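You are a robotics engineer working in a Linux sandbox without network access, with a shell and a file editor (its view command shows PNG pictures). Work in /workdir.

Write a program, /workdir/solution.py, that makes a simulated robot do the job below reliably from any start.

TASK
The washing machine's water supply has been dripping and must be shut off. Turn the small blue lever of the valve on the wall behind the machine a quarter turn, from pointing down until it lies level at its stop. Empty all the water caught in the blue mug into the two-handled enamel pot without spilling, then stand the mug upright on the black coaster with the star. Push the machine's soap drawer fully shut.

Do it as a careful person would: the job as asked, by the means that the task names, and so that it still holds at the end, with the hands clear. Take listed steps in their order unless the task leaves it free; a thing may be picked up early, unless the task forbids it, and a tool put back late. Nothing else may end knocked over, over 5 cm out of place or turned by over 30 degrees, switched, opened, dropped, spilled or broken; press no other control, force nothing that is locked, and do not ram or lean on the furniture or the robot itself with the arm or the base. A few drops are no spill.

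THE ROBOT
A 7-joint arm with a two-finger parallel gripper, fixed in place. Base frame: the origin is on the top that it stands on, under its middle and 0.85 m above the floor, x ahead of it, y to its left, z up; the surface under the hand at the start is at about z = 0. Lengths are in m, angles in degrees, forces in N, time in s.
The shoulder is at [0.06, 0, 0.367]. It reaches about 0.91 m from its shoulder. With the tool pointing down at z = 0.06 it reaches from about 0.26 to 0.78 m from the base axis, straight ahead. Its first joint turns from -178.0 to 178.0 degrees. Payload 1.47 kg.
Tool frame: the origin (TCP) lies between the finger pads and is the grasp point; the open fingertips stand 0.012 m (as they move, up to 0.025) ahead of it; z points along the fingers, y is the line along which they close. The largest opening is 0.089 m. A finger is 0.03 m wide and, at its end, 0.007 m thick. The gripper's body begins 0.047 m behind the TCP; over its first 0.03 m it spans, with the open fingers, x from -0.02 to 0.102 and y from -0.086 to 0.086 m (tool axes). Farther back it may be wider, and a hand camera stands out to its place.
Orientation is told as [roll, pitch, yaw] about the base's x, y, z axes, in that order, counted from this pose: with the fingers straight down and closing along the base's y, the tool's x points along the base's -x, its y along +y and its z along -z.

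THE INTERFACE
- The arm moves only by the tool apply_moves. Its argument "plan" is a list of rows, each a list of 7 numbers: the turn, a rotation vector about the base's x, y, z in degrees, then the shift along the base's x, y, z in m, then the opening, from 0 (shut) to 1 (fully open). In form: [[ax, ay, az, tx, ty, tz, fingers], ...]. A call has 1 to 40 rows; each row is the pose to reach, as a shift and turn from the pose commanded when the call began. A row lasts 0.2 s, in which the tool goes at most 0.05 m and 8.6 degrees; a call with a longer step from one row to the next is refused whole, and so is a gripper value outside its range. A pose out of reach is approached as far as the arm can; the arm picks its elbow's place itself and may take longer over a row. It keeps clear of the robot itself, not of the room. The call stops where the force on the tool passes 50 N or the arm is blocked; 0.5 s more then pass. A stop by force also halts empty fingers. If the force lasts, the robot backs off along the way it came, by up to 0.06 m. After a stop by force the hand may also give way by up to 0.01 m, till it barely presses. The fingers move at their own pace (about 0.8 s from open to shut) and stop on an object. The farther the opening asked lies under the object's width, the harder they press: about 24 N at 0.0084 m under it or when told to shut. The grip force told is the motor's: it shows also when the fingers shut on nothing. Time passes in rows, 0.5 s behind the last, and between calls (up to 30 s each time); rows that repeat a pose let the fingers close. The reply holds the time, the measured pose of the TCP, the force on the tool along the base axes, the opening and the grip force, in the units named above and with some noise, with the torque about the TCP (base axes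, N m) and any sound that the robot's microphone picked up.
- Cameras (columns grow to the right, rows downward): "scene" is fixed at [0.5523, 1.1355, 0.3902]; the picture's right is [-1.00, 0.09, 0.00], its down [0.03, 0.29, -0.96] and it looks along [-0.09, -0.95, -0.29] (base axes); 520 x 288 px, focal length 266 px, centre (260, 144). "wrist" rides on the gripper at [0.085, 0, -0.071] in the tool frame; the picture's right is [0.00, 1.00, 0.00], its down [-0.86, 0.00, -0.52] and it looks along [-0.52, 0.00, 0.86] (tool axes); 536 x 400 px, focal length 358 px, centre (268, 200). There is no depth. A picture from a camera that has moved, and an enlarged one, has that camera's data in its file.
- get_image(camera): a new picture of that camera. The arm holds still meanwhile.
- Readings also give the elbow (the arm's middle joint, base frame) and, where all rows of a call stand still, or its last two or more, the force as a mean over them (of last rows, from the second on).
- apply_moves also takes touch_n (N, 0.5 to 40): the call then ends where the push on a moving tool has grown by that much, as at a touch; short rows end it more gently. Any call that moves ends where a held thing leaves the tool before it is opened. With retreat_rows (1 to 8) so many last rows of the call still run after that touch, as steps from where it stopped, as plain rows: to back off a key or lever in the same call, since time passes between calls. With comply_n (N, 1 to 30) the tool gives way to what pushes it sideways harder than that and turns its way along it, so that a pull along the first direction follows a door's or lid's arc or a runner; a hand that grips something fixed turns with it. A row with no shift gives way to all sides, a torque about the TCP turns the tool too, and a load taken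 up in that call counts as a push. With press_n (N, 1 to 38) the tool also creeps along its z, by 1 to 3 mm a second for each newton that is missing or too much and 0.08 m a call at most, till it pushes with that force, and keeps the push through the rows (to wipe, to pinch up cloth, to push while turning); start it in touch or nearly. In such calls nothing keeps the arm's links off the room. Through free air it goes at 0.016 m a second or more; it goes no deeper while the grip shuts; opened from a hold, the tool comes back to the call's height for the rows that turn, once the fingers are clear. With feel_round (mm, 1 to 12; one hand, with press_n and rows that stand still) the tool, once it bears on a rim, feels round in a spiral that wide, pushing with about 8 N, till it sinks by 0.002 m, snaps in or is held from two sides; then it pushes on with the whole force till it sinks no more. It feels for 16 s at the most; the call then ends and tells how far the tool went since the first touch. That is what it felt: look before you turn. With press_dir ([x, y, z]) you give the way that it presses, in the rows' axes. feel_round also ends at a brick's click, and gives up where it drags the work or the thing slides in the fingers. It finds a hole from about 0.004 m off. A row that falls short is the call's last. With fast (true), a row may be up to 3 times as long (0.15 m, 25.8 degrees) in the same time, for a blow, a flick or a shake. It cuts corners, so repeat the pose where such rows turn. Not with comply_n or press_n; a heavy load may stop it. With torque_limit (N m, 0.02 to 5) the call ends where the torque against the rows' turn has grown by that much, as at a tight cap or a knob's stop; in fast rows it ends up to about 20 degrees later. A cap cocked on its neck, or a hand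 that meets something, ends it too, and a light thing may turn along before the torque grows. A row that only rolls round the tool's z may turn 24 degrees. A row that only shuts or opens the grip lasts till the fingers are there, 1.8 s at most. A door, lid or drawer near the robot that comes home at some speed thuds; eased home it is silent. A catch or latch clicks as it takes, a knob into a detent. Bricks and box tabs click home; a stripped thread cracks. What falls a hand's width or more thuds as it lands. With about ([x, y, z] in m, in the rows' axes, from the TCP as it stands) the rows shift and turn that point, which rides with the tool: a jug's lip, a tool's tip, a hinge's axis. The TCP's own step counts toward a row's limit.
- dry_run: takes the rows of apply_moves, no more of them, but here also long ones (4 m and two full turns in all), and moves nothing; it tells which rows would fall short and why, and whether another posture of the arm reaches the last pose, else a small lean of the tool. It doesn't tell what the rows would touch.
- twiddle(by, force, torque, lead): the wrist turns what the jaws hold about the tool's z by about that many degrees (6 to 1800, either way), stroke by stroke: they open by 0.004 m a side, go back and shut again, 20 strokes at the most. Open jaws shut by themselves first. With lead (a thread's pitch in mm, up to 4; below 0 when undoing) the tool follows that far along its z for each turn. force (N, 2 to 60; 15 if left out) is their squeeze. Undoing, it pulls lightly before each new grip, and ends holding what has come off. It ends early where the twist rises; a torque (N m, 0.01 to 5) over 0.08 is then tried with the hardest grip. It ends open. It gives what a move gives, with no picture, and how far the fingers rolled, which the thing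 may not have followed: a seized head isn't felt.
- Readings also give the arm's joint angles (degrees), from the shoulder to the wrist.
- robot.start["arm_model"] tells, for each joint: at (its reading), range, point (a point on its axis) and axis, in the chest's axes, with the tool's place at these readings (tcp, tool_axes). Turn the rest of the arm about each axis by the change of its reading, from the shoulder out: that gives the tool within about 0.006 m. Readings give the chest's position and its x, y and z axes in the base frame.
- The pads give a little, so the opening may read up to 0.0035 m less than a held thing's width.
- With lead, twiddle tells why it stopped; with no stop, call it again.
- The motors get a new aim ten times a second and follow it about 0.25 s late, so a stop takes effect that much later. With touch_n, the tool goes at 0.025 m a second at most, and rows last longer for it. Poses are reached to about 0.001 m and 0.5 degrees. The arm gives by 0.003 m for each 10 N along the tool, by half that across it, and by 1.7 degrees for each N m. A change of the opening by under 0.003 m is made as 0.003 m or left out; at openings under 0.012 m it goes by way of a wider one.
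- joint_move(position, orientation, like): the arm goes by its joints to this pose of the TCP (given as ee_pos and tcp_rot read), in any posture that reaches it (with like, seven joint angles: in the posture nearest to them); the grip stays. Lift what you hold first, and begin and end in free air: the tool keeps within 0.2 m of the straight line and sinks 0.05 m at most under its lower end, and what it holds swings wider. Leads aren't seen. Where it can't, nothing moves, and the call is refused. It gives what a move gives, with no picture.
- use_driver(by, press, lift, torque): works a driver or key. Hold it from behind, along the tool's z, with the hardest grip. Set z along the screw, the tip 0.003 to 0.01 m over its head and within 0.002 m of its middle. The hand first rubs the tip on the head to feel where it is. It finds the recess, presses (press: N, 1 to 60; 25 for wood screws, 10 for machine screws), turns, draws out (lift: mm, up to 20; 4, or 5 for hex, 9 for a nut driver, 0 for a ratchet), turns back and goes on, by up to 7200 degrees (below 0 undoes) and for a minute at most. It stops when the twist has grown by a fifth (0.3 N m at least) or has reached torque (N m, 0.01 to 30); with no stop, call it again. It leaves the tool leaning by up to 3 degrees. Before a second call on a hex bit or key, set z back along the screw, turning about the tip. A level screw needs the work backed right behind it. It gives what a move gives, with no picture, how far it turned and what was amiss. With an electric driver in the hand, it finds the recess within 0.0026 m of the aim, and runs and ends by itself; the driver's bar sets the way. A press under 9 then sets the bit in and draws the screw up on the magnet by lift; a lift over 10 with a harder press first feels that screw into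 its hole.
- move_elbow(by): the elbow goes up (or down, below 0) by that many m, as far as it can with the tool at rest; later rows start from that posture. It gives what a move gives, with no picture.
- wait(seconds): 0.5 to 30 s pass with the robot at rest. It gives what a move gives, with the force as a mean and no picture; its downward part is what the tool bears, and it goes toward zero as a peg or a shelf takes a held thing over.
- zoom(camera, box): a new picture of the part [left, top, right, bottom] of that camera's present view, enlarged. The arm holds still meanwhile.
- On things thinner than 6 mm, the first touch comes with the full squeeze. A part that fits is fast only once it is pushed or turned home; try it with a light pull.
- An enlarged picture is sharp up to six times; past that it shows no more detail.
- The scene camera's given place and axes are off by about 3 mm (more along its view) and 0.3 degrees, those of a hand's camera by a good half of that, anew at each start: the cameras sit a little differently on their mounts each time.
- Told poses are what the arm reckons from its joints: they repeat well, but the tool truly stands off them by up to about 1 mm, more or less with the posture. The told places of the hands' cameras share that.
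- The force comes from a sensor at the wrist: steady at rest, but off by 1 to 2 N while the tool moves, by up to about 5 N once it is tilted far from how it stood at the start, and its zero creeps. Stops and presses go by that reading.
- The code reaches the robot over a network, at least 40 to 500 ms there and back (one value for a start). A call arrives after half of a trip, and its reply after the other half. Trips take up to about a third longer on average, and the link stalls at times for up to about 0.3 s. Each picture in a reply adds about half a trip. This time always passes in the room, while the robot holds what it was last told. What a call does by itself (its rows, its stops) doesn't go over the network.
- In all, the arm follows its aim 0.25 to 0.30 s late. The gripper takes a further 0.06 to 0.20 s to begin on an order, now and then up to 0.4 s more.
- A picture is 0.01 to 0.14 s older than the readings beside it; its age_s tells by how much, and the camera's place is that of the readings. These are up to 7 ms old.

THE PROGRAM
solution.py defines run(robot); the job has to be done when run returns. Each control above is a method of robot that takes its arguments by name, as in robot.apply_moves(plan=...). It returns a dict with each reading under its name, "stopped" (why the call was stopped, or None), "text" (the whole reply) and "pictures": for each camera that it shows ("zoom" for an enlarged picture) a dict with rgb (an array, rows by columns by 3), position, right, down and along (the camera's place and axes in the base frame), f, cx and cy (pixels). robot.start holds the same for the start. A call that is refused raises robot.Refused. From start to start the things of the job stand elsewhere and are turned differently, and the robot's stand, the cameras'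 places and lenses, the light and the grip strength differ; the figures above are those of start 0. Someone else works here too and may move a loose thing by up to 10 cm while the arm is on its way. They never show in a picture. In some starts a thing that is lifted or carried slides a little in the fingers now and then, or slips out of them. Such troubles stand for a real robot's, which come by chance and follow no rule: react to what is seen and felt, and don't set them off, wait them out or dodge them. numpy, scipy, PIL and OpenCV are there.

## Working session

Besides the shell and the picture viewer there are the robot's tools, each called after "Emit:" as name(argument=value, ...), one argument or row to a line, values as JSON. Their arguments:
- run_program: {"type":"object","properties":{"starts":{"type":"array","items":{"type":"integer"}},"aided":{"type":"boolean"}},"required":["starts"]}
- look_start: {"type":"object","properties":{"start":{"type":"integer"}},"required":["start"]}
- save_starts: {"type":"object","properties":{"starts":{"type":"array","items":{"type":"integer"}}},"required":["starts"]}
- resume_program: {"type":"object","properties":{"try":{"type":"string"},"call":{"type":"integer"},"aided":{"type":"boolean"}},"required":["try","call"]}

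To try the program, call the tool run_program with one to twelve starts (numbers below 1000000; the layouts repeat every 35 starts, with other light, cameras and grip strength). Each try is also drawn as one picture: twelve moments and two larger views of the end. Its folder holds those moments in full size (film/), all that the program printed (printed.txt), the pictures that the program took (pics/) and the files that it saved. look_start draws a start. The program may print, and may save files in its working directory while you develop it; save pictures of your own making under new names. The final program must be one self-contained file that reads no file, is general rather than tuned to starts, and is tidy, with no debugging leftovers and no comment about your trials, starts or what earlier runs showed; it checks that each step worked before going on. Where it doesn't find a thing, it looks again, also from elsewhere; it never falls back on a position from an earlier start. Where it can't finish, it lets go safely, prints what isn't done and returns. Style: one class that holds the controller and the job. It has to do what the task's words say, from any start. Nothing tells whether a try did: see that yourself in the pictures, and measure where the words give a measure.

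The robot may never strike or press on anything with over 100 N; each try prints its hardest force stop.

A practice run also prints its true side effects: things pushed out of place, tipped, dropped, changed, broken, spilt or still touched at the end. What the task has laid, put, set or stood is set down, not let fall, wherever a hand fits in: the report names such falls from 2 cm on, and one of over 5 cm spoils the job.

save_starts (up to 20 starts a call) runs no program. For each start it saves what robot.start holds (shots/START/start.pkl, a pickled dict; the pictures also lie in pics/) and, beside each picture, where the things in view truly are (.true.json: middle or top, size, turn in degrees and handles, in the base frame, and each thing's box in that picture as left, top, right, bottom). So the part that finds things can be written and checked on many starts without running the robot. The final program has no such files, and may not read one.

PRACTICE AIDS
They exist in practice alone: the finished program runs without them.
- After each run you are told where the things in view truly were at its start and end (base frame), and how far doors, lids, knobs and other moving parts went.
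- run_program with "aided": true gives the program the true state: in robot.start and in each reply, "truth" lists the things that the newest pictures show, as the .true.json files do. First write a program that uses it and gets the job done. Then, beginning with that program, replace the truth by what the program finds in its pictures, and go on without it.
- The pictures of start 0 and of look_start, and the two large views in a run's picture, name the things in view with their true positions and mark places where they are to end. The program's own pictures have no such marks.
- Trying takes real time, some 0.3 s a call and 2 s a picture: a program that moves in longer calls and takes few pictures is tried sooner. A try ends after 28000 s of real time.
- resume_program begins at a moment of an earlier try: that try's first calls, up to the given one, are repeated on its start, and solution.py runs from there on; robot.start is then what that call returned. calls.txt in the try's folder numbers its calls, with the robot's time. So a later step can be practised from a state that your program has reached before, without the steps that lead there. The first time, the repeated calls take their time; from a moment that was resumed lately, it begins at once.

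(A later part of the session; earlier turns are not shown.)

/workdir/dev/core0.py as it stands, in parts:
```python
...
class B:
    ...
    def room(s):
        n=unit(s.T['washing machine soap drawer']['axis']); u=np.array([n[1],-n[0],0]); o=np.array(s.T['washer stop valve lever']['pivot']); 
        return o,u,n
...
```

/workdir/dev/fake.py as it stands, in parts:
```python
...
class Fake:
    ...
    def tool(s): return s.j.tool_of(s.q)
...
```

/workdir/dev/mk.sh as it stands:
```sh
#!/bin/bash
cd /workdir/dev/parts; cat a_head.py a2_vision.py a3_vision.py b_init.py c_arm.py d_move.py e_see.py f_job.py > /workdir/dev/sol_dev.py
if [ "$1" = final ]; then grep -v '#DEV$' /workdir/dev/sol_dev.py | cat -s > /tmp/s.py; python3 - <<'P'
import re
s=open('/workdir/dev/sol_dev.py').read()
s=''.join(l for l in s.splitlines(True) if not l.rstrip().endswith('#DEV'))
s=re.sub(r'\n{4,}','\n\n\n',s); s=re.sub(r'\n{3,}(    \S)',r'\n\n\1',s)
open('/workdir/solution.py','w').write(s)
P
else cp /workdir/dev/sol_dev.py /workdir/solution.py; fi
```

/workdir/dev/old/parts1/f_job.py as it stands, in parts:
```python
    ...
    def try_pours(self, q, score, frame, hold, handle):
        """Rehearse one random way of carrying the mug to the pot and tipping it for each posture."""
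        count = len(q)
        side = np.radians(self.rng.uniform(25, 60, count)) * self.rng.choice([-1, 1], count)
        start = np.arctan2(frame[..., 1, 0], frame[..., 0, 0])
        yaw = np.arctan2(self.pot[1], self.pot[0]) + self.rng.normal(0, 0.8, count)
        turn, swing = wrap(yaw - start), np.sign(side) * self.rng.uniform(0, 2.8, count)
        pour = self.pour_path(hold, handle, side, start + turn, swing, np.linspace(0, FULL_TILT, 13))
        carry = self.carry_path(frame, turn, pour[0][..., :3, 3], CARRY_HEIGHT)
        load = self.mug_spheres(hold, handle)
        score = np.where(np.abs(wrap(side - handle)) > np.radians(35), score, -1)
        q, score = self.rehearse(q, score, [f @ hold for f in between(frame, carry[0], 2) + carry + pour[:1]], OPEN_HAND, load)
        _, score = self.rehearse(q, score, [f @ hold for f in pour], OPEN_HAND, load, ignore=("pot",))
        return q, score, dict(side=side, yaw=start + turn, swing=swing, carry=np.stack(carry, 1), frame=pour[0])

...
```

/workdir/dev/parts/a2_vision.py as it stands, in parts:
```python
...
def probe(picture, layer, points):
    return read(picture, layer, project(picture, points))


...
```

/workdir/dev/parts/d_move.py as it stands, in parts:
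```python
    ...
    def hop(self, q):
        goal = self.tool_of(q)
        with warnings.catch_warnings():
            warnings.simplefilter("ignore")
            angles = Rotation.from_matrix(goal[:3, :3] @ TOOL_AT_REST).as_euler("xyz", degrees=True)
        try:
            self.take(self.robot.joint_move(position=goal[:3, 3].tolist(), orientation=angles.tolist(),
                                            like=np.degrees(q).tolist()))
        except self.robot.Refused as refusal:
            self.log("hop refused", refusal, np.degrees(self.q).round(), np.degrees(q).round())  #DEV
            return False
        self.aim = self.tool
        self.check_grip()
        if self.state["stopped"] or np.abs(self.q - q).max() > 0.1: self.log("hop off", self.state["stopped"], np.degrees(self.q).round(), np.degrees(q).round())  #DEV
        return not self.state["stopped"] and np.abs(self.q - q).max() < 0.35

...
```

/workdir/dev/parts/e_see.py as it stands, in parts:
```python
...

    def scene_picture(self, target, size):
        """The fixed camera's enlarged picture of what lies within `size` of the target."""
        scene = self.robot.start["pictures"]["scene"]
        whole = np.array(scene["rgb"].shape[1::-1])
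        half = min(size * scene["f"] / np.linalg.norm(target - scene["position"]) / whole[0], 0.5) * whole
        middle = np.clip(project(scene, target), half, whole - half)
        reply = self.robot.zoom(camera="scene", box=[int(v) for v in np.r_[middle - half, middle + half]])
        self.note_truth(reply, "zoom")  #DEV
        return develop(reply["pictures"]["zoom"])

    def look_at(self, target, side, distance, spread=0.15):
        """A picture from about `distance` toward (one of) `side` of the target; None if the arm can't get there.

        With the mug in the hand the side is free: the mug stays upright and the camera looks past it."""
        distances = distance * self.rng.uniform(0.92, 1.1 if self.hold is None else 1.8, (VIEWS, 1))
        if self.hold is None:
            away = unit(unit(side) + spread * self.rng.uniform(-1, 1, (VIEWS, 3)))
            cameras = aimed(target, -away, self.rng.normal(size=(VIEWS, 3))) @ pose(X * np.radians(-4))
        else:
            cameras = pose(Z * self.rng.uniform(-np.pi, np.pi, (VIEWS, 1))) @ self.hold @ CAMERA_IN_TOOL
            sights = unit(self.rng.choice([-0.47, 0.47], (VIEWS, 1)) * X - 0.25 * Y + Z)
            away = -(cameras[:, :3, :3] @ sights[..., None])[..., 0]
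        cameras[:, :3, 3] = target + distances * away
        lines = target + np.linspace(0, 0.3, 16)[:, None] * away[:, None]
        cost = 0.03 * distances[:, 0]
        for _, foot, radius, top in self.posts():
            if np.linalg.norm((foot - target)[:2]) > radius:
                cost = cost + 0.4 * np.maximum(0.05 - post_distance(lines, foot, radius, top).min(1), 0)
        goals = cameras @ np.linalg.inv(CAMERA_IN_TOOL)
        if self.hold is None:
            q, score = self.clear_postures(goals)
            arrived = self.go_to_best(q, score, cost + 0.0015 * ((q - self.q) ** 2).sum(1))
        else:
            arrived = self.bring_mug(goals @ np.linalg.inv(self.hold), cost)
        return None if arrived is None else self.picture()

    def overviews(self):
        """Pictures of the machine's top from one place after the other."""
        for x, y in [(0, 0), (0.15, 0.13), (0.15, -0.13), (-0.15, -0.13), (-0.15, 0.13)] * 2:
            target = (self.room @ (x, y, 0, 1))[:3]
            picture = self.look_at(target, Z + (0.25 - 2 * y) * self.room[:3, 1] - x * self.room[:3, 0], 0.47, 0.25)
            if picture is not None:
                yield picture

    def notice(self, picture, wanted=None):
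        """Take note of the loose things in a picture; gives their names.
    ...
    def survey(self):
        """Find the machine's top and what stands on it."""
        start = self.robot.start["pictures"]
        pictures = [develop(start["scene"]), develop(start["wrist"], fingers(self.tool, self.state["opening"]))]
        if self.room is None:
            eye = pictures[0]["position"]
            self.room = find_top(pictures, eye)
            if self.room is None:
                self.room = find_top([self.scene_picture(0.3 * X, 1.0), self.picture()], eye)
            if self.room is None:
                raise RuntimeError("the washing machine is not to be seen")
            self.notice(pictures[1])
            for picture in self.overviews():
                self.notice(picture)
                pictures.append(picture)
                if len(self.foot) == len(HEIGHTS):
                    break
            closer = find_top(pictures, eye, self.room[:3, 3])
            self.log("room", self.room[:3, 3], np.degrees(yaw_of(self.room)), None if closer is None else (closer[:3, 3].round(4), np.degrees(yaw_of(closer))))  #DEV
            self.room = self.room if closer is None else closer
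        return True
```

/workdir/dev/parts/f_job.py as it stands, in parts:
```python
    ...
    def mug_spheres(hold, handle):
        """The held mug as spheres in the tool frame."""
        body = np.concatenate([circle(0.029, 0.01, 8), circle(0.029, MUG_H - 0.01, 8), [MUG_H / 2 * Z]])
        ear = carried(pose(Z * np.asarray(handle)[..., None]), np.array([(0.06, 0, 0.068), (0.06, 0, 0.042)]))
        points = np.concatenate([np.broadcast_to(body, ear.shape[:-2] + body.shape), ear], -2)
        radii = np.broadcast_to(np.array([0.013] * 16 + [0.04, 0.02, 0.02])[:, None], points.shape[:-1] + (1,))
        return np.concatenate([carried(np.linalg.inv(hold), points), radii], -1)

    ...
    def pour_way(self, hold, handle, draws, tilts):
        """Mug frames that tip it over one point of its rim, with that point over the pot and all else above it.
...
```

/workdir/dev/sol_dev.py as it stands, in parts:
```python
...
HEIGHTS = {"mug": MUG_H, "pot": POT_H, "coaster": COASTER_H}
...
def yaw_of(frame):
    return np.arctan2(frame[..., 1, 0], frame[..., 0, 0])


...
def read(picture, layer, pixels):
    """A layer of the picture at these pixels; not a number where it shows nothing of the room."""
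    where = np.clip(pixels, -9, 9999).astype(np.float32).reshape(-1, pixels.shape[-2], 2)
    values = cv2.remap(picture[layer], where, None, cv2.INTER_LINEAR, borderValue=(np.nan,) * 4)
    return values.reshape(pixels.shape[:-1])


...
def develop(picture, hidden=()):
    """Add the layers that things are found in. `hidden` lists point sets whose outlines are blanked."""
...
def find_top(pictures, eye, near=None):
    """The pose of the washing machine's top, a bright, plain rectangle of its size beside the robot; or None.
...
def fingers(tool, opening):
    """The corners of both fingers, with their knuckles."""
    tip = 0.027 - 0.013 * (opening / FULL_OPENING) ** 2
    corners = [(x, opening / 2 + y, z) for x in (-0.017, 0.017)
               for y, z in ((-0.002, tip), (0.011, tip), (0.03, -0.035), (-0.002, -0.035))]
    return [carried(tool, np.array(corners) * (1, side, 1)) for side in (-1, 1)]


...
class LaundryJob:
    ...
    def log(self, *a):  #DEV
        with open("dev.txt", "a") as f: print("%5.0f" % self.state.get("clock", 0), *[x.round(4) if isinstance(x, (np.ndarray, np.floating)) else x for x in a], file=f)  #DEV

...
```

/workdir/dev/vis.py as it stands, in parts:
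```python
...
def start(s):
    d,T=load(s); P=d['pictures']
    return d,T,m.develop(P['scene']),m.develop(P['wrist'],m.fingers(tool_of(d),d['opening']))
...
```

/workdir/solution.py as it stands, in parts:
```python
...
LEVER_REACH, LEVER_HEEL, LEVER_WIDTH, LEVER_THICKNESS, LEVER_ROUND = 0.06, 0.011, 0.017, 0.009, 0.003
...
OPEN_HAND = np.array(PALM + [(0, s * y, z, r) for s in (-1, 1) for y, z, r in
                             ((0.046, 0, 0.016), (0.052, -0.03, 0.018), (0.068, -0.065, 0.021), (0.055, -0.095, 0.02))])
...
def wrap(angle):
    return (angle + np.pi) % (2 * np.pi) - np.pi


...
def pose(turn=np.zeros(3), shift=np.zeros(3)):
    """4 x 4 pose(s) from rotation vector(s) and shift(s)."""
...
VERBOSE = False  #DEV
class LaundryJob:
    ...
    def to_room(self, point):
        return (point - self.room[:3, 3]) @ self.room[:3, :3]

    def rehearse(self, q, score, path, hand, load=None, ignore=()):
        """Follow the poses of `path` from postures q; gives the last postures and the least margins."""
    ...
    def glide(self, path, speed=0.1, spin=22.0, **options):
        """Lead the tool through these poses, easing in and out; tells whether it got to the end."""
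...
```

```bash
cd /workdir/dev/parts; sed -n 1,290p f_job.py
```

```text
    # ------------------------------------------------------------------ the valve

    def see_lever(self, picture):
        found = None if picture is None else find_lever(picture, self.room, self.lever, self.pivot)
        if found is not None:
            self.pivot, self.lever = found
        self.log("lever", len(self.shots) - 1, None if found is None else (self.pivot.round(4), round(np.degrees(self.lever), 1)))  #DEV
        return found is not None

    def locate_lever(self):
        along, out = self.room[:3, 0], self.room[:3, 1]
        for x, z in [(0.05, 0.25), (0.2, 0.25), (-0.15, 0.25), (0.05, 0.15), (0.05, 0.35), (0.3, 0.2)]:
            if self.pivot is None:
                wall = (self.room @ (x, -TOP_DEPTH / 2, z, 1))[:3]
                self.see_lever(self.look_at(wall, out - 0.4 * along + 0.15 * Z, 0.42))
            if self.pivot is not None:
                middle = (lever_frame(self.room, self.pivot, self.lever) @ (0, 0, -0.025, 1))[:3]
                if self.see_lever(self.look_at(middle, out - 0.3 * along + 0.2 * Z, 0.23, 0.25)):
                    return
        self.pivot, self.lever = None, 0.0
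        raise RuntimeError("the valve's lever is not to be seen")

    def lever_pose(self, angle, lean, back=0.0):
        """The shut hand with its fingers' edge against the lever at this angle, or `back` from there."""
        frame = lever_frame(self.room, self.pivot, angle)
        ahead, out, inward = frame[:3, :3].T
        along = -np.sin(lean)[..., None] * inward - np.cos(lean)[..., None] * out
        tip = self.pivot - 0.045 * inward - (LEVER_WIDTH / 2 + 0.015) * ahead - 0.014 * out
        return aimed(tip - (0.025 + back) * along, along, ahead)

    def push_lever(self):
        """Push the lever round with the shut fingers till it goes no farther."""
        self.set_grip(0.0)
        gap, end = np.radians(10), np.radians(90)
        lean = np.radians(self.rng.uniform(0, 25, 900))
        ready = self.lever_pose(self.lever - gap, lean, 0.07)
        q, score = self.clear_postures(ready)
        arc = [self.lever_pose(a, lean) for a in np.linspace(self.lever - gap, end + 1.5 * gap, 14)]
        path = between(ready, arc[0], 2) + arc + [self.lever_pose(end - gap, lean, 0.07)]
        _, score = self.rehearse(q, score, path, SHUT_HAND[:len(PALM)], ignore=("valve", "hose"))
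        best = self.go_to_best(q, score)
        if best is None:
            raise RuntimeError("the arm finds no clear way to the valve")
        lean = lean[best]
        self.see_lever(self.picture())
        told = got = self.lever - gap
        free = self.force()
        self.glide([self.lever_pose(told, lean, 0.07)], speed=0.04)
        moving = self.glide([self.lever_pose(told, lean)], speed=0.04, touch_n=8)
        while moving and told < end + 3 * gap:
            step = max(0.75 * (end - got), np.radians(3))
            moving = self.glide([self.lever_pose(told + s, lean) for s in np.linspace(0, step, 9)[1:]], 0.02, 15)
            push, before, told = np.linalg.norm(self.force() - free), got, told + step
            x, _, z = self.to_room(self.tool[:3, 3] - (LEVER_WIDTH / 2 + 0.015) * -self.tool[:3, 0]
                                   + 0.018 * self.tool[:3, 2]) - self.to_room(self.pivot)
            got = np.arctan2(x, -z)
            self.log("told %.1f got %.1f push %.1f" % (np.degrees(told), np.degrees(got), push), (self.aim - self.tool)[:3, 3] @ self.tool[:3, :3])  #DEV
            if push > 42 or (got > end - gap and got - before < 0.3 * step):
                break
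        self.lever = min(got, end)
        self.glide([self.lever_pose(a, lean) for a in np.linspace(got, got - 1.2 * gap, 3)], 0.03, 20)
        self.glide([self.aim @ pose(shift=-0.07 * Z)], speed=0.04, touch_n=10)
        self.see_lever(self.picture())

    def shut_valve(self):
        self.locate_lever()
        if self.lever < LEVEL:
            self.push_lever()
            self.locate_lever()
        if self.lever < LEVEL:
            raise RuntimeError("the lever does not lie level")

    # ------------------------------------------------------------------ planning with the mug

    @staticmethod
    def grasp(pitch):
        """The tool's pose in the mug's frame, the fingers pointing along x and down by `pitch`."""
        along = np.cos(pitch)[..., None] * X - np.sin(pitch)[..., None] * Z
        return aimed((MUG_H - 0.024) * Z - 0.004 * along, along, Z)

    @staticmethod
    def mug_spheres(hold, handle):
        """The held mug as spheres in the tool frame."""
        body = np.concatenate([circle(0.029, 0.01, 8), circle(0.029, MUG_H - 0.01, 8), [MUG_H / 2 * Z]])
        ear = carried(pose(Z * np.asarray(handle)[..., None]), np.array([(0.06, 0, 0.068), (0.06, 0, 0.042)]))
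        points = np.concatenate([np.broadcast_to(body, ear.shape[:-2] + body.shape), ear], -2)
        radii = np.broadcast_to(np.array([0.013] * 16 + [0.04, 0.02, 0.02])[:, None], points.shape[:-1] + (1,))
        return np.concatenate([carried(np.linalg.inv(hold), points), radii], -1)

    def held_frame(self):
        return self.tool @ np.linalg.inv(self.hold)

    def as_held(self, count):
        """The present state, `count` times over: posture, margin, the mug's frame, the hold, the handle's angle."""
        return (np.tile(self.q, (count, 1)), np.full(count, AMPLE), np.tile(self.held_frame(), (count, 1, 1)),
                np.tile(self.hold, (count, 1, 1)), np.full(count, self.handle))

    def try_carry(self, q, score, start, hold, handle, goal, draws):
        """Rehearse carrying the mug upright from `start` to `goal`: aside, up, across in a bow, down and in.

        Five numbers from 0 to 1 shape each way. Gives the last postures, the margins, the ways and their costs."""
        asides = [0.25 * np.maximum(draws[:, k, None] - 0.6, 0) * heading(2 * np.pi * draws[:, k + 1]) for k in (0, 2)]
        a, b = start[:, :3, 3] + asides[0], goal[:, :3, 3] + asides[1]
        bow = 0.25 * draws[:, 4, None] ** 3 * unit((a + b) * (1, 1, 0))
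        first, turn = yaw_of(start), wrap(yaw_of(goal) - yaw_of(start))
        across = [pose(Z * (first + turn * part)[:, None],
                       (a + (b - a) * part + bow * np.sin(np.pi * part)) * (1, 1, 0) + CARRY_HEIGHT * Z)
                  for part in np.linspace(0, 1, 11)]
        out, down = pose(Z * first[:, None], a), pose(Z * (first + turn)[:, None], b)
        way = (between(start, out, 2) + between(out, across[0], 3) + across[1:]
               + between(across[-1], down, 3) + between(down, goal, 2))
        load, path = self.mug_spheres(hold, handle), [frame @ hold for frame in way]
        q, score = self.rehearse(q, score, path[:4], OPEN_HAND, load, ("top", "mug"))
        q, score = self.rehearse(q, score, path[4:], OPEN_HAND, load, ("mug",))
        detours = sum(np.linalg.norm(v, axis=1) for v in asides + [bow])
        return q, score, np.stack(way, 1), 0.02 * detours + 0.001 * np.abs(turn)

    def pour_way(self, hold, handle, draws, tilts):
        """Mug frames that tip it over one point of its rim, with that point over the pot and all else above it.

        Three numbers from 0 to 1 give that point, the mug's heading and how far the heading swings meanwhile.
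        Also gives that point's angle from the way the fingers point."""
        side = np.radians(25 + 46 * np.sqrt(np.abs(2 * draws[..., 0] - 1))) * np.where(draws[..., 0] < 0.5, -1, 1)
        pot = self.foot["pot"]
        yaw = np.arctan2(pot[1], pot[0]) + 4.6 * (draws[..., 1] - 0.5)
        swing = np.sign(side) * (3.2 * draws[..., 2] - 0.2)
        lip = MUG_R * heading(side) + MUG_H * Z
        parts = np.concatenate([np.broadcast_to(OPEN_HAND, side.shape + OPEN_HAND.shape),
                                self.mug_spheres(hold, handle) + (0, 0, 0, SAG)], -2)
        points = carried(hold, parts[..., :3]) - lip[..., None, :]
        way = []
        for tilt in tilts:
            turned = yaw + swing * tilt / FULL_TILT
            frame = pose(Z * turned[..., None]) @ pose(heading(side + np.pi / 2) * np.radians(tilt))
            lowest = (carried(frame, points)[..., 2] - parts[..., 3]).min(-1)
            over = pot - 0.015 * heading(turned + side) + (POT_H + 0.022 - lowest)[..., None] * Z
            frame[..., :3, 3] = over - carried(frame, lip[..., None, :])[..., 0, :]
            way.append(frame)
        return way, side

    def try_pour(self, q, score, frame, hold, handle, draws):
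        """Rehearse carrying the mug to the pot and tipping it there, as eight numbers from 0 to 1 say.

        Tipped sideways the mug rests on a finger; tipped forward it hangs by friction, which counts as less margin."""
        pour, side = self.pour_way(hold, handle, draws, np.linspace(0, FULL_TILT, 13))
        score = np.where(np.abs(wrap(side - handle)) > np.radians(35), np.minimum(score, 0.04 * (1.1 - np.cos(side))), -1)
        q, score, way, cost = self.try_carry(q, score, frame, hold, handle, pour[0], draws[:, 3:])
        _, score = self.rehearse(q, score, [f @ hold for f in pour], OPEN_HAND, self.mug_spheres(hold, handle), ("mug",))
        fall = (pour[9] @ (0, 0, MUG_H, 1))[:, 2] - POT_H
        return score, way, cost + 0.03 * fall

    def try_standing(self, q, score, goal, hold, handle):
        """Rehearse lowering the mug to `goal` and drawing the hand back from it."""
        q, score = self.rehearse(q, score, [goal @ hold], OPEN_HAND, self.mug_spheres(hold, handle), ("top", "mug"))
        return self.rehearse(q, score, between(goal @ hold, goal @ hold @ pose(shift=-STAND_OFF * Z), 2),
                             OPEN_HAND, ignore=("mug",))[1]

    def standings(self, place, count):
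        """Random frames for the mug to stand at a place."""
        return pose(Z * self.rng.uniform(-np.pi, np.pi, (count, 1)), place)

    def branch(self, score, count):
        """Indices of `count` plans to go on from, the better ones more often."""
        weight = np.where(score > LEAST, np.minimum(score, 0.03) ** 3, 0)
        return self.rng.choice(len(score), count, p=weight / weight.sum()) if weight.any() else np.zeros(0, int)

    def try_grasps(self, to_coaster, count=2500):
        """Random grasps from which the mug can be emptied and, if asked, stood on the coaster: one row for each,
        of the posture to begin in, the pitch, the heading, the way of pouring, the margin and the cost."""
        pitch, yaw = np.radians(self.rng.uniform(20, 62, count)), self.rng.uniform(-np.pi, np.pi, count)
        handle = wrap(self.yaw["mug"] - yaw)
        away, steep = np.degrees(np.abs(handle)), np.degrees(pitch)
        fits = (away < 50) | ((away > 155) & (steep > 48)) | ((away > 135) & (steep > 55))
        pitch, yaw, handle = pitch[fits], yaw[fits], handle[fits]
        hold, frame = self.grasp(pitch), pose(Z * yaw[:, None], self.foot["mug"])
        ready = frame @ hold @ pose(shift=-STAND_OFF * Z)
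        first, score = self.clear_postures(ready)
        q, score = self.rehearse(first, score, between(ready, frame @ hold, 2), OPEN_HAND, ignore=("mug",))
        self.log("grasps", (score > LEAST).sum(), score.max())  #DEV
        i = self.branch(score, count)
        score = score[i]
        if len(i) and to_coaster:
            goal = self.standings(self.foot["coaster"] + COASTER_H * Z, len(i))
            there, ease = self.postures(goal @ hold[i])
            score = self.try_standing(there, np.minimum(score, ease), goal, hold[i], handle[i])
            self.log("places", (score > LEAST).sum(), score.max())  #DEV
            j = self.branch(score, count)
            i, score = i[j], score[j]
        cost, draws = np.zeros(len(i)), self.rng.random((len(i), 8))
        if len(i) and not self.emptied:
            score, _, cost = self.try_pour(q[i], score, pose(shift=0.012 * Z) @ frame[i], hold[i], handle[i], draws)
            self.log("pours", (score > LEAST).sum(), score.max())  #DEV
        return np.column_stack([first[i], pitch[i], yaw[i], draws, score, cost + 0.005 * pitch[i]])

    def bring_mug(self, goals, cost=0.0, to_stand=False):
        """Carry the mug to the best of these frames, or over it if it is to stand there; gives its index, or None.

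        Only the empty mug may travel by the joints, where it can't be carried upright."""
        def going_on(q, score, i):
            return self.try_standing(q, score, goals[i], self.hold, self.handle) if to_stand else score

        ends, cost = pose(shift=HOVER * to_stand * Z) @ goals, np.broadcast_to(cost, len(goals))
        there, room_there = self.clear_postures(ends @ self.hold)
        room_there, best = going_on(there, room_there, slice(None)), (LEAST, None, None)
        for _ in range(5):
            i = self.branch(room_there, 1000)
            if len(i) and best[0] < 0.015:
                q, score, ways, detour = self.try_carry(*self.as_held(len(i)), ends[i], self.rng.random((len(i), 5)))
                score = going_on(q, score, i)
                k = np.argmax(np.where(score > LEAST, score - cost[i] - detour, -1))
                self.log("carry", (score > LEAST).sum(), score[k])  #DEV
                best = max(best, (score[k], i[k], ways[k]), key=lambda plan: plan[0])
        if best[1] is None:
            return self.go_to_best(there, room_there, cost) if self.emptied else None
        self.carry(best[2])
        return best[1]

    # ------------------------------------------------------------------ handling the mug

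    def carry(self, way, **pace):
        if not self.glide([frame @ self.hold for frame in way], **pace):
            raise RuntimeError("the arm was stopped while it carried the mug")

    def check_grip(self):
        if self.hold is not None and self.state["opening"] < 2 * MUG_R - 0.007:
            self.let_go()
            raise RuntimeError("the mug has slipped out of the fingers")

    def let_go(self):
        """Open the fingers and draw them back from the mug."""
        frame = self.held_frame()
        self.foot["mug"] = np.minimum(frame[:3, 3], (np.inf, np.inf, COASTER_H))
        self.yaw["mug"], self.hold = yaw_of(frame) + self.handle, None
        self.set_grip(1.0)
        self.glide([self.aim @ pose(shift=-STAND_OFF * Z)], speed=0.05)

    def measure_hold(self):
        """See how the mug lies in the fingers now; gives the height of its water or floor, if that shows."""
        for _ in range(2):
            frame, level = fit_held_mug(self.picture(past_mug=False), self.held_frame())
            if frame is not None:
                old = self.hold  #DEV
                self.hold = np.linalg.inv(frame) @ self.tool @ pose(shift=self.eye_error)
                self.log("hold", len(self.shots) - 1, (old - self.hold)[:3, 3], np.degrees(turn_between(self.hold, old)).round(1), level, self.state["opening"])  #DEV
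                return level
        raise RuntimeError("the mug is not to be seen in the fingers")

    def take_hold(self, hold, handle):
        """Take note of a new hold. The mug still stands, centred by the fingers, so the camera's error shows."""
        self.hold, self.handle, self.eye_error = hold, handle, np.zeros(3)
        self.taken_from = self.foot.pop("mug")
        self.measure_hold()
        error = (hold - self.hold)[:3, 3] * (0, 1, 1)
        self.eye_error = error @ hold[:3, :3]
        self.hold = self.first_hold = pose(shift=error) @ self.hold

    def check_hold(self):
        """Stand the mug down, to be taken anew, if it has slid or turned too far in the fingers to be tipped."""
        if (np.linalg.norm((self.hold - self.first_hold)[:3, 3]) > 0.009
                or np.linalg.norm(turn_between(self.hold, self.first_hold)) > np.radians(10)):
            self.put_aside()
            raise RuntimeError("the mug has slid in the fingers")

    def lift(self):
        """Raise the mug a little and see that it has come along."""
        self.carry([pose(shift=0.012 * Z) @ self.held_frame()], speed=0.03)
        self.measure_hold()
        self.check_hold()

    def pick_up(self):
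        self.set_grip(1.0)
        for name in ("pot", "mug") if self.emptied else ("coaster", "pot", "mug"):
            self.locate(name)
        plans = self.try_grasps(to_coaster=True)
        for attempt in range(14):
            if (plans[:, -2] > 0.018).sum() < 5:
                to_coaster = self.emptied or attempt < 10 or (plans[:, -2] > LEAST).any()
                plans = np.concatenate([plans, self.try_grasps(to_coaster)])
        best = self.go_to_best(plans[:, :7], plans[:, -2], plans[:, -1])
        if best is None:
            raise RuntimeError("the arm finds no way to take the mug")
        pitch, yaw, self.pour_draws = plans[best, 7], plans[best, 8], plans[best, 9:17]
        self.log("pitch", np.degrees(pitch).round(), "handle", np.degrees(wrap(self.yaw["mug"] - yaw)).round())  #DEV
        planned, handle = dict(self.foot), wrap(self.yaw["mug"] - yaw)
        if ("mug" not in self.notice(self.picture(), "mug")
                or any(np.linalg.norm(self.foot[name] - planned[name]) > 0.014 for name in ("mug", "pot"))):
            raise RuntimeError("the mug or the pot was moved")
        self.yaw["mug"] = yaw + handle  # from here the handle may be hidden
        hold, frame = self.grasp(pitch), pose(Z * yaw, self.foot["mug"])
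        ready = frame @ hold @ pose(shift=-STAND_OFF * Z)
```

```bash
cd /workdir/dev/parts; sed -n 290,530p f_job.py
```

```text
        ready = frame @ hold @ pose(shift=-STAND_OFF * Z)
        if self.glide([ready, frame @ hold], speed=0.04, touch_n=6):
            seen, _ = fit_held_mug(self.picture(past_mug=False), frame)
            self.log("between", None if seen is None else (np.linalg.inv(frame) @ seen @ (0, 0, MUG_H, 1))[:3] - MUG_H * Z)  #DEV
            if seen is not None and np.linalg.norm((seen - frame) @ (0, 0, MUG_H, 1) * (1, 1, 0.4, 0)) < 0.008:
                self.set_grip(0.7)
                self.log("gripped", self.state["opening"], self.state["finger_force"])  #DEV
                if abs(self.state["opening"] - 2 * MUG_R) < 0.003:
                    self.take_hold(hold, handle)
                    self.lift()
                    return
                self.set_grip(1.0)
        self.glide([ready], speed=0.05)
        raise RuntimeError("the fingers did not get round the mug")

    def set_down(self, place):
        """Stand the mug at a place, feeling for the support, and let go of it; tells whether there was a way."""
        goals = self.standings(place, 4000)
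        best = self.bring_mug(goals, to_stand=True)
        if best is None:
            return False

        def lower(height, speed):
            self.carry([pose(shift=height * Z) @ goals[best]], speed=speed)

        for height in (HOVER, 0.012):
            lower(height, 0.03)
            self.measure_hold()
        lower(0.006, 0.02)
        hanging = self.force()[2]
        for height in np.arange(0.004, -0.017, -0.0015):
            lower(height, 0.01)
            borne = self.force()[2] - hanging
            self.log("down %.4f %.1f" % (height, borne))  #DEV
            if borne > 3:
                self.let_go()
                return True
        lower(HOVER, 0.03)
        raise RuntimeError("nothing bears the mug")

    def put_aside(self):
        """Stand the held mug back where it was, or else on the nearest free place."""
        frame = self.held_frame()
        if np.linalg.norm(frame[:3, 3] - self.taken_from) < 0.02:
            self.carry([pose(Z * yaw_of(frame), self.taken_from)], speed=0.02)
            self.let_go()
            return
        places = grid(self.room, TOP_WIDTH / 2 - 0.08, TOP_DEPTH / 2 - 0.08, 0.07).reshape(-1, 3)
        things = [self.foot[name] for name in ("pot", "coaster")]
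        free = [p for p in places if all(np.linalg.norm(p - foot) > 0.16 for foot in things)]
        for place in [self.taken_from] + sorted(free, key=lambda p: np.linalg.norm(p - self.tool[:3, 3])):
            if self.set_down(place):
                return

    def go_over_pot(self):
        """Carry the mug to where it can be tipped."""
        self.check_hold()
        best = None
        for _ in range(10):
            draws = self.rng.random((1200, 8))
            draws[:500] = np.clip(self.pour_draws + self.rng.normal(size=(500, 8)) * np.linspace(0, 0.15, 500)[:, None], 0, 1)
            score, ways, cost = self.try_pour(*self.as_held(len(draws)), draws)
            i = np.argmax(np.where(score > LEAST, score - cost, -1))
            if score[i] > LEAST and (best is None or score[i] > best[0]):
                best, self.pour_draws = (score[i], ways[i]), draws[i]
            if best is not None and best[0] > 0.018:
                break
        if best is None:
            self.put_aside()
            raise RuntimeError("the arm can't tip the mug over the pot with this hold")
        self.log("pour plan", best[0], self.pour_draws.round(2))  #DEV
        self.carry(best[1])
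        self.measure_hold()
        self.check_hold()

    def tip(self, trail, tilt):
        """Tip the mug on to this tilt, as it now lies in the fingers. The trail has a pose for every 5 degrees."""
        way, _ = self.pour_way(self.hold, np.array(self.handle), self.pour_draws, range(5 * len(trail) - 5, tilt + 1, 5))
        path = [frame @ self.hold for frame in way]
        _, score = self.rehearse(self.q[None], np.array([AMPLE]), path, OPEN_HAND, self.load())
        self.log("tip", tilt, score[0])  #DEV
        if score[0] <= 0:
            raise RuntimeError("the arm can't tip the mug any farther")
        trail += path[1:]
        self.carry(way, spin=12)
        self.measure_hold()

    def tip_back(self, trail):
        """Go back along the trail, higher where the mug now hangs lower."""
        load = self.load()
        last = np.argmin([np.linalg.norm(turn_between(self.tool, knot)) for knot in trail])
        lifts = [max(POT_H + 0.02 - (carried(knot, load[:, :3])[:, 2] - load[:, 3]).min(), 0) for knot in trail]
        self.glide([pose(shift=lift * Z) @ knot for lift, knot in zip(lifts, trail)][last::-1], spin=28)

    def pour(self):
        """Tip the mug over the pot till it has drained, once the pot is seen to be there, and bring it upright."""
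        unmoved = False
        for _ in range(4):
            self.go_over_pot()
            planned, trail = self.foot["pot"], [self.aim]
            try:
                seen = "pot" in self.notice(self.picture())
                if not seen:
                    self.tip(trail, 20)
                    seen = "pot" in self.notice(self.picture())
                if np.linalg.norm(self.foot["pot"] - planned) < 0.02 and (seen or unmoved):
                    for tilt in (45, 80, FULL_TILT, FULL_TILT, FULL_TILT):
                        self.tip(trail, tilt)
                        if self.held_frame()[2, 2] < np.cos(np.radians(FULL_TILT - 7)):
                            self.take(self.robot.wait(seconds=3))
                            return
                    raise RuntimeError("the mug turns in the fingers")
            finally:
                if self.hold is not None:
                    self.tip_back(trail)
            if not seen:
                self.locate("pot")
            unmoved = np.linalg.norm(self.foot["pot"] - planned) < 0.02
        raise RuntimeError("the pot is not to be seen under the mug")

    def empty_mug(self):
        if self.hold is None:
            self.pick_up()
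        self.pour()
        level = self.measure_hold()
        if level is not None and level > MUG_FLOOR + 0.005:
            raise RuntimeError("there is still water in the mug")
        self.emptied = True

    def mug_is_on_coaster(self):
        """Look at the mug from above, and from the side at the coaster's edge under it."""
        self.locate("mug")
        foot = self.foot["mug"]
        for span in np.radians([360, 180, 90, 90]):
            sides = Z + heading(self.rng.uniform(-np.pi, np.pi) + self.rng.uniform(0, span, VIEWS))
            picture = self.look_at(foot + 0.02 * Z, sides, 0.32)
            if picture is not None:
                found = find_coaster(picture, self.room)
                if found is None:
                    found = find_coaster(develop(picture, [mug_outline(pose(shift=foot))]), self.room, foot)
                self.log("under", len(self.shots) - 1, found, foot)  #DEV
                if found is not None:
                    self.foot["coaster"] = found
                    return np.linalg.norm((found - foot)[:2]) < 0.015
        with contextlib.suppress(RuntimeError):  # the mug may be hiding it
            self.locate("coaster")
        return False

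    def stand_mug(self):
        if self.hold is None:
            if self.mug_is_on_coaster():
                return
            self.pick_up()
        self.locate("coaster")
        if not self.set_down(self.foot["coaster"] + COASTER_H * Z):
            self.put_aside()
            raise RuntimeError("the arm can't stand the mug on the coaster with this hold")
        if not self.mug_is_on_coaster():
            raise RuntimeError("the mug does not stand on the middle of the coaster")

    # ------------------------------------------------------------------ the drawer

    def see_open_drawer(self, places):
        """Look down along the machine's front at these places along the wall, till the open drawer shows."""
        for x in places:
            picture = self.look_at((self.room @ (x, TOP_DEPTH / 2 + 0.06, -PANEL_DROP, 1))[:3],
                                   Z + 0.1 * self.room[:3, 1] - 0.2 * self.room[:3, 0], 0.38)
            found = None if picture is None else find_drawer(picture, self.room)
            self.log("drawer", len(self.shots) - 1, None if found is None else self.to_room(found))  #DEV
            if found is not None:
                self.drawer = found
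                return True
        return False

    def shut_drawer(self):
        along, out = self.room[:3, 0], self.room[:3, 1]
        if self.drawer is None and not self.see_open_drawer([0.15, -0.15, 0.0, 0.2, -0.2, 0.1]):
            raise RuntimeError("the soap drawer is not to be seen")
        self.set_grip(0.0)
        count, travel = 2000, self.to_room(self.drawer)[1] - TOP_DEPTH / 2
        slant = self.rng.uniform((0.7, 0), 1.3, (count, 2))
        pointing = unit(-Z - slant[:, :1] * out + slant[:, 1:] * along)
        tips = self.drawer - 0.03 * Z + self.rng.uniform(-0.04, 0.02, (count, 1)) * along
        touch = aimed(tips - 0.025 * pointing, pointing, out + 0.3 * self.rng.normal(size=(count, 3)))
        corners = carried(touch, np.array([(x, y, 0.025) for x in (-0.015, 0.015) for y in (-0.007, 0.007)]))
        touch[:, :3, 3] -= ((corners - self.drawer) @ out).min(1)[:, None] * out
        start, home = pose(shift=0.03 * out) @ touch, pose(shift=-travel * out) @ touch
        ready = pose(shift=0.08 * Z) @ start
        q, score = self.clear_postures(ready)
        _, score = self.rehearse(q, score, between(ready, start, 2) + between(start, home, 4),
                                 SHUT_HAND[SHUT_HAND[:, 2] < -0.04], ignore=("drawer",))
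        best = self.go_to_best(q, score, 0.02 * pointing @ out)
        if best is None:
            raise RuntimeError("the arm finds no clear way to the soap drawer")
        self.clicked, push, short = False, 0.0, np.inf
        if self.glide([start[best]], touch_n=8):
            free = self.force()
            for depth in np.r_[-0.012, np.arange(-0.006, 0.045, 0.003)]:
                moving = self.glide([pose(shift=-depth * out) @ home[best]], speed=0.03)
                push, short = (self.force() - free) @ out, (self.tool - home[best])[:3, 3] @ out
                self.log("push %.3f %.1f N short %.4f" % (depth, push, short), self.clicked)  #DEV
                if not moving or push > (12 if self.clicked else 38):
                    break
        away = pose(shift=0.03 * out) @ self.tool
        self.glide([away, pose(shift=0.08 * Z) @ away], speed=0.06)
        self.set_grip(1.0)
        if self.see_open_drawer([self.to_room(self.drawer)[0]]) or push < 12 or short > 0.012:
            raise RuntimeError("the soap drawer is not fully shut")

    # ------------------------------------------------------------------ the job

    def review(self):
        """See that the mug and the lever are still as they were left, and end with the hand clear."""
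        self.stand_mug()
        self.shut_valve()

    def run(self):
        steps = {"find the washing machine": self.survey, "shut the valve": self.shut_valve,
                 "empty the mug into the pot": self.empty_mug, "stand the mug on the coaster": self.stand_mug,
                 "shut the soap drawer": self.shut_drawer, "see that all still holds": self.review}
        for done, step in enumerate(steps.values()):
            for _ in range(8):
                try:
                    step()
                    break
                except (RuntimeError, self.robot.Refused) as error:
                    trouble = error
                    self.log("TROUBLE", repr(error)); print("!", error)  #DEV
            else:
                if self.hold is not None:
                    with contextlib.suppress(RuntimeError, self.robot.Refused):
                        self.put_aside()
                print(f"Not done: {'; '.join(list(steps)[done:])}. Reason: {trouble}.")
                return
        print("Done.")


def run(robot):
    LaundryJob(robot).run()
```

```bash
cd /workdir/dev/parts; cp -r ../parts ../parts_bak_023; python3 - <<'P'
import re
def sub(fn, a, b):
    s=open(fn).read(); assert s.count(a)==1,(fn,a,s.count(a)); open(fn,'w').write(s.replace(a,b))
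sub('d_move.py','''        except self.robot.Refused as refusal:
            self.log("hop refused", refusal, np''','''        except self.robot.Refused:
            self.log("hop refused", np''')
sub('e_see.py','''        start = self.robot.start["pictures"]
        pictures = [develop(start["scene"]), develop(start["wrist"], fingers(self.tool, self.state["opening"]))]
        if self.room is None:
            eye = pictures[0]["position"]
            self.room = find_top(pictures, eye)
            if self.room is None:
                self.room = find_top([self.scene_picture(0.3 * X, 1.0), self.picture()], eye)
            if self.room is None:
                raise RuntimeError("the washing machine is not to be seen")
            self.notice(pictures[1])
            for picture in self.overviews():
                self.notice(picture)
                pictures.append(picture)
                if len(self.foot) == len(HEIGHTS):
                    break
            closer = find_top(pictures, eye, self.room[:3, 3])
            self.log("room", self.room[:3, 3], np.degrees(yaw_of(self.room)), None if closer is None else (closer[:3, 3].round(4), np.degrees(yaw_of(closer))))  #DEV
            self.room = self.room if closer is None else closer
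        return True
''','''@@SURVEY@@
''')
P
grep -n "SURVEY" -B3 e_see.py; cd ..; cat fk.sh; ls
```

```text
98-
99-    def survey(self):
100-        """Find the machine's top and what stands on it."""
101:@@SURVEY@@
#!/bin/bash
# offline run of many starts; prints only the doubtful ones
export OMP_NUM_THREADS=1; cd /workdir/dev
(python3 -W ignore fake.py $(seq $1 2 $2) > /tmp/a.txt &  python3 -W ignore fake.py $(seq $(($1+1)) 2 $2) > /tmp/b.txt; wait); cat /tmp/a.txt /tmp/b.txt | sort -n | sed -E 's/ c[0-9]+ p[0-9]+//; s/P \[([0-9]+)[^]]*\]/P\1/; s/S \[([0-9]+)[^]]*\]/S\1/; s/ noway 0//' | grep -vE '^[0-9]+ Done\. [0-9]+s jh0 G [0-9]+ P[0-9]+ S[0-9]+ pitch \[\([^)]*\)\] pour \[.0\.0(2|19|18)[0-9]*.\] tip 0.0(1[2-9]|[234].) carry( [0-9]+:0\.0(1[2-9]|[234][0-9]))*$' | cut -c1-240
armfit.py
core0.py
fake.py
fk.sh
inject.py
kin.py
lg.sh
lib.py
m.png
m1.png
mk.sh
mm.py
mont.py
offl.py
old
parts
parts_bak_023
rim1.py
sc0.png
sc1.png
sc2.png
sc3.png
shots.py
sol_dev.py
sumr.py
t1.py
t1run.py
t_c.py
t_cal.py
t_d.py
t_dr.py
t_e.py
t_h.py
t_h2.py
t_hold.py
t_lev.py
t_mv.py
t_pp.py
t_reg.py
t_ring.py
t_top.py
t_u.py
t_v.py
t_ves.py
t_x.py
t_x2.py
t_x3.py
t_x4.py
t_y.py
tab.py
tab2.py
tri.py
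vis.py
wire.py
wr0.png
wr1.png
wr2.png
wr3.png
```

```bash
cd /workdir/dev/parts; grep -n "scene_picture" *; python3 - <<'P'
def sub(fn, a, b):
    s=open(fn).read(); assert s.count(a)==1,(fn,a,s.count(a)); open(fn,'w').write(s.replace(a,b))
sub('e_see.py','''        """Find the machine's top and what stands on it."""
@@SURVEY@@
''','''        """Find the machine's top, turning the hand to look elsewhere if it doesn't show, and what stands on it."""
        scene = develop(self.robot.start["pictures"]["scene"])
        pictures, eye = [scene, self.picture()], scene["position"]
        self.room = find_top(pictures, eye)
        for roll in np.radians([45, -90, 45]):
            if self.room is None:
                self.glide([self.aim @ pose(Z * roll)])
                pictures.append(self.picture())
                self.room = find_top(pictures, eye)
        if self.room is None:
            raise RuntimeError("the washing machine is not to be seen")
        self.notice(pictures[-1])
        for picture in self.overviews():
            self.notice(picture)
            pictures.append(picture)
            if len(self.foot) == len(HEIGHTS):
                break
        closer = find_top(pictures, eye, self.room[:3, 3])
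        self.log("room", self.room[:3, 3], np.degrees(yaw_of(self.room)), None if closer is None else (closer[:3, 3].round(4), np.degrees(yaw_of(closer))))  #DEV
        if closer is not None:
            self.room = closer
''')
s=open('e_see.py').read()
a=s.index('    def scene_picture'); b=s.index('    def look_at')
open('e_see.py','w').write(s[:a]+s[b:])
sub('f_job.py','''            x, _, z = self.to_room(self.tool[:3, 3] - (LEVER_WIDTH / 2 + 0.015) * -self.tool[:3, 0]
                                   + 0.018 * self.tool[:3, 2]) - self.to_room(self.pivot)
''','''            middle = (self.tool @ (LEVER_WIDTH / 2 + 0.015, 0, 0.018, 1))[:3]
            x, _, z = self.to_room(middle) - self.to_room(self.pivot)
''')
P
cd ..; ./mk.sh final; awk 'length>120{print FILENAME":"FNR": "length": "$0}' ../solution.py; python3 -m pyflakes ../solution.py 2>&1 | head; python3 -m pycodestyle --max-line-length=120 ../solution.py 2>&1 | head; sed -n 1,200p fake.py
```

```text
e_see.py:12:    def scene_picture(self, target, size):
../solution.py:226: 124:         bright = [np.clip((probe(p, "light", points) - np.nanpercentile(p["light"], 90)) / 0.5 + 1, 0, 1) for p in pictures]
../solution.py:995: 122:         score = np.where(np.abs(wrap(side - handle)) > np.radians(35), np.minimum(score, 0.04 * (1.1 - np.cos(side))), -1)
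../solution.py:997: 121:         _, score = self.rehearse(q, score, [f @ hold for f in pour], OPEN_HAND, self.mug_spheres(hold, handle), ("mug",))
../solution.py:1189: 126:             draws[:500] = np.clip(self.pour_draws + self.rng.normal(size=(500, 8)) * np.linspace(0, 0.15, 500)[:, None], 0, 1)
../solution.py:1205: 121:         way, _ = self.pour_way(self.hold, np.array(self.handle), self.pour_draws, range(5 * len(trail) - 5, tilt + 1, 5))
python3.13: No module named pyflakes
python3.13: No module named pycodestyle
# kinematic stand-in for the robot and its eyes, to try the planning offline
from offl import *
import os, re, traceback
from scipy.spatial.transform import Rotation
class Fake:
    class Refused(Exception): pass
    def __init__(s,m,st,jig=0):
        d,T=load(st%40); s.m=m; s.T=T; s.start=d; s.state={k:v for k,v in d.items() if k!='pictures'}
        s.q=np.radians(d['joint angles']); o,R=room(T); s.room=m.aimed(o-0.13*R[:,0]+0.252*R[:,1],m.Z,R[:,0])
        s.yaw={'mug':np.radians(T['mug']['yaw']),'pot':np.radians(T['enamel dye pot']['yaw'])}
        s.foot={'mug':(np.array(T['mug']['centre'])-0.019*m.heading(s.yaw['mug']))*[1,1,0],'pot':np.array(T['enamel dye pot']['centre'])*[1,1,0]}
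        if 'powdered coaster' in T: s.foot['coaster']=np.array(T['powdered coaster']['centre'])*[1,1,0]
        rng=np.random.default_rng(st); rad={'mug':0.06,'pot':0.125,'coaster':0.05}
        if jig:
            for _ in range(1000):
                n=rng.choice(list(s.foot)); p=s.foot[n]+rng.uniform(0.05,0.1)*m.heading(np.array(rng.uniform(0,7))); r=(p-s.room[:3,3])@s.room[:3,:3]
                if abs(r[0])<0.3-rad[n]*0.8 and abs(r[1])<0.275-rad[n]*0.8 and all(np.linalg.norm(p-f)>rad[n]+rad[k] for k,f in s.foot.items() if k!=n) and m.box_distance(p+0.05*m.Z,(-0.145,-0.135,0),(0.14,0.217,0.1))>rad[n]+0.02: s.foot[n]=p; break
        s.pivot=np.array(T['washer stop valve lever']['pivot'])+0.006*R[:,1]; s.lever=0; s.open=0.089; s.hold=None; s.drawer=True; s.calls=0; s.pics=0; s.jh=0
    def tool(s): return s.j.tool_of(s.q)
    def reply(s):
        t=s.tool(); s.calls+=1; f=np.zeros(3)
        if s.hold is not None:
            F=(t@np.linalg.inv(s.hold))[:3,3]; f[2]=3000*max(0,0.008*(np.linalg.norm((F-s.foot['coaster'])[:2])<0.05)-F[2])
        r=(t[:3,3]-s.room[:3,3])@s.room[:3,:3]
        if s.open<0.01 and r[2]<0 and r[1]<0.285: f=s.room[:3,1]*40; s.drawer=False
        if s.open<0.01 and np.linalg.norm(t[:3,3]-s.pivot)<0.07 and t[2,3]>s.pivot[2]-0.022: s.lever=np.pi/2; f[2]=45
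        return dict(s.state,**{'joint angles':np.degrees(s.q).tolist(),'ee_pos':t[:3,3].tolist(),'tcp_rot':Rotation.from_matrix(t[:3,:3]@s.m.TOOL_AT_REST).as_euler('xyz',degrees=True).tolist(),'stopped':None,'opening':s.open,'wrist_force':f})
    def apply_moves(s,plan,**k):
        m=s.m; t=s.tool(); last=np.zeros(6); assert len(plan)<=40
        for r in plan:
            r=np.array(r); assert np.linalg.norm(r[3:6]-last[3:])<0.05 and np.linalg.norm(r[:3]-last[:3])<8.6; last=r[:6]
            g=m.pose(np.radians(r[:3]))@t; g[:3,3]=t[:3,3]+r[3:6]; s.q,e=s.j.solve(s.q,g,4)
        s.open=0.078 if r[6]==0.7 else r[6]*0.089
        if r[6]==0.7 and s.hold is None:
            s.hold=np.linalg.inv(m.pose(m.Z*s.yaw['mug'],s.foot['mug']))@s.tool()
        if r[6]==1 and s.hold is not None:
            F=s.tool()@np.linalg.inv(s.hold); s.foot['mug']=F[:3,3]+0.001*m.Z; s.yaw['mug']=m.yaw_of(F); s.hold=None
        return s.reply()
    def joint_move(s,position,orientation,like): s.q=np.radians(like); s.jh+=s.hold is not None; return s.reply()
    def wait(s,seconds): return s.reply()
    def get_image(s,camera):
        c=s.tool()@s.m.CAMERA_IN_TOOL; s.pics+=1
        return dict(pictures={camera:dict(position=c[:3,3],right=c[:3,0],down=c[:3,1],along=c[:3,2],f=358,cx=268,cy=200)})
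    def patch(s):
        m=s.m
        def vis(p,pts):
            u=m.project(p,pts); ok=(u>0).all(-1)&(u<(536,400)).all(-1)&~((u[:,1]>250)&(abs(u[:,0]-268)>120))
            if s.hold is not None: ok&=np.hypot(u[:,0]-268,u[:,1]-285)>160
            return ok.mean()
        m.develop=lambda p,h=():p; m.find_top=lambda *a:s.room
        def vessel(p,room,r,h,near=None):
            n='pot' if r>0.05 else 'mug'
            o=s.foot[n]*[1,1,0]; k=s.foot[n]+(0.095 if n=='mug' else 0.1)*m.Z-p['position']; o=p['position']+k*(h-p['position'][2])/k[2]-h*m.Z
            return o if vis(p,s.foot[n]+m.circle(r,h))>(0.12 if near is not None else 0.4) else None
        m.find_vessel=vessel
        m.find_coaster=lambda p,room,under=None: s.foot['coaster'] if vis(p,s.foot['coaster']+m.circle(0.048))>0.6 and (under is not None)==(s.hold is None and np.linalg.norm(s.foot['mug']-s.foot['coaster'])<0.02) else None
        m.find_mug_handle=lambda p,f:s.yaw['mug']; m.find_pot_handles=lambda p,f:s.yaw['pot']
        def held(p,f):
            if s.hold is None: return f,None
            t=s.tool()@np.linalg.inv(s.hold); return m.aimed(t[:3,3],t[:3,2],f[:3,0]),None
        m.fit_held_mug=held
        m.find_lever=lambda p,*a:(s.pivot,s.lever) if vis(p,s.pivot+m.circle(0.02))>0.9 else None
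        m.find_drawer=lambda p,r:(s.room@(0.186,0.375,-0.025,1))[:3] if s.drawer else None
if __name__=='__main__':
    import io,contextlib
    for st in map(int,sys.argv[1:]):
        m=mod('/workdir/dev/sol_dev.py'); f=Fake(m,st,st>=40); m.LaundryJob.note_truth=lambda *a:None; j=m.LaundryJob(f); f.j=j; L=[]; f.patch()
        j.log=lambda *a: L.append(a)
        t=time.time(); o=io.StringIO()
        if 'coaster' not in f.foot: print(st,'no coaster'); continue
        with contextlib.redirect_stdout(o):
            try: j.run()
            except Exception as e: print(traceback.format_exc())
        g=lambda k:[a[1:] for a in L if a[0]==k]
        print(st,o.getvalue().strip().replace('\n',' '),'%.0fs c%d p%d jh%d'%(time.time()-t,f.calls,f.pics,f.jh),'G',g('grasps')[0][0] if g('grasps') else 0,'P',[int(a[0]) for a in g('pours')],'S',[int(a[0]) for a in g('places')],'pitch',[(int(a[0]),int(a[2])) for a in g('pitch')],'pour',['%.3f'%a[0] for a in g('pour plan')],'tip %.3f'%min([a[1] for a in g('tip')]+[1]),'carry',' '.join('%d:%.3f'%a for a in g('carry')),'noway',len(g('no way')),flush=True)
        if os.environ.get('V'):
            for a in L: print(*a)
```

```bash
cd /workdir/dev/parts; python3 - <<'P'
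def sub(fn, a, b):
    s=open(fn).read(); assert s.count(a)==1,(fn,a,s.count(a)); open(fn,'w').write(s.replace(a,b))
sub('a2_vision.py','''        bright = [np.clip((probe(p, "light", points) - np.nanpercentile(p["light"], 90)) / 0.5 + 1, 0, 1) for p in pictures]
''','''        bright = [np.clip((probe(p, "light", points) - np.nanpercentile(p["light"], 90)) / 0.5 + 1, 0, 1)
                  for p in pictures]
''')
sub('f_job.py','''        score = np.where(np.abs(wrap(side - handle)) > np.radians(35), np.minimum(score, 0.04 * (1.1 - np.cos(side))), -1)
''','''        past_handle = np.abs(wrap(side - handle)) > np.radians(35)
        score = np.where(past_handle, np.minimum(score, 0.04 * (1.1 - np.cos(side))), -1)
''')
sub('f_job.py','''        _, score = self.rehearse(q, score, [f @ hold for f in pour], OPEN_HAND, self.mug_spheres(hold, handle), ("mug",))
''','''        load = self.mug_spheres(hold, handle)
        _, score = self.rehearse(q, score, [tipped @ hold for tipped in pour], OPEN_HAND, load, ("mug",))
''')
sub('f_job.py','''            draws[:500] = np.clip(self.pour_draws + self.rng.normal(size=(500, 8)) * np.linspace(0, 0.15, 500)[:, None], 0, 1)
''','''            changes = self.rng.normal(size=(500, 8)) * np.linspace(0, 0.15, 500)[:, None]
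            draws[:500] = np.clip(self.pour_draws + changes, 0, 1)
''')
sub('f_job.py','''        way, _ = self.pour_way(self.hold, np.array(self.handle), self.pour_draws, range(5 * len(trail) - 5, tilt + 1, 5))
''','''        tilts = range(5 * len(trail) - 5, tilt + 1, 5)
        way, _ = self.pour_way(self.hold, np.array(self.handle), self.pour_draws, tilts)
''')
sub('f_job.py','''        for done, step in enumerate(steps.values()):
''','''        troubles = (RuntimeError, ValueError, self.robot.Refused)
        for done, step in enumerate(steps.values()):
''')
sub('f_job.py','except (RuntimeError, self.robot.Refused) as error:','except troubles as error:')
sub('f_job.py','contextlib.suppress(RuntimeError, self.robot.Refused)','contextlib.suppress(*troubles)')
P
cd ..; ./mk.sh final; cat > lint.py <<'P'
import ast,re,collections
s=open('/workdir/solution.py').read(); t=ast.parse(s)
for i,l in enumerate(s.split('\n'),1):
    if len(l)>120 or l!=l.rstrip(): print('line',i,len(l))
words=collections.Counter(re.findall(r'\w+',s))
for n in ast.walk(t):
    if isinstance(n,ast.FunctionDef):
        if words[n.name]<2: print('unused fn',n.name)
        st={x.id for x in ast.walk(n) if isinstance(x,ast.Name) and isinstance(x.ctx,ast.Store)}|{a.arg for a in n.args.args}
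        ld={x.id for x in ast.walk(n) if isinstance(x,ast.Name) and isinstance(x.ctx,ast.Load)}
        if st-ld-{'_'}: print(n.name,st-ld-{'_'})
for n in t.body:
    if isinstance(n,ast.Assign):
        for x in ast.walk(n.targets[0]):
            if isinstance(x,ast.Name) and words[x.id]<2: print('unused const',x.id)
    if isinstance(n,(ast.Import,ast.ImportFrom)):
        for a in n.names:
            if words[a.asname or a.name]<2: print('unused imp',a.name)
at=collections.Counter(x.attr for x in ast.walk(t) if isinstance(x,ast.Attribute) and isinstance(x.value,ast.Name) and x.value.id=='self' and isinstance(x.ctx,ast.Load))
for x in ast.walk(t):
    if isinstance(x,ast.Attribute) and isinstance(x.value,ast.Name) and x.value.id=='self' and isinstance(x.ctx,ast.Store) and not at[x.attr]: print('unused attr',x.attr)
print(len(s.split('\n')),'lines'); print([l for l in s.split('\n') if re.search(r'open\(|print\(|pickle|truth|DEV|VERBOSE',l)])
P
python3 lint.py; grep -n -B2 -A2 '^class \|^def run' ../solution.py; ./fk.sh 0 11
```

```text
unused fn __init__
unused const PANEL_WIDTH
1368 lines
['                print(f"Not done: {\'; \'.join(list(steps)[done:])}. Reason: {trouble}.")', '        print("Done.")']
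453-
454-
455:class LaundryJob:
456-    """The controller and the job. A step that goes wrong raises RuntimeError and is tried again."""
457-
--
1364-
1365-
1366:def run(robot):
1367-    LaundryJob(robot).run()
```

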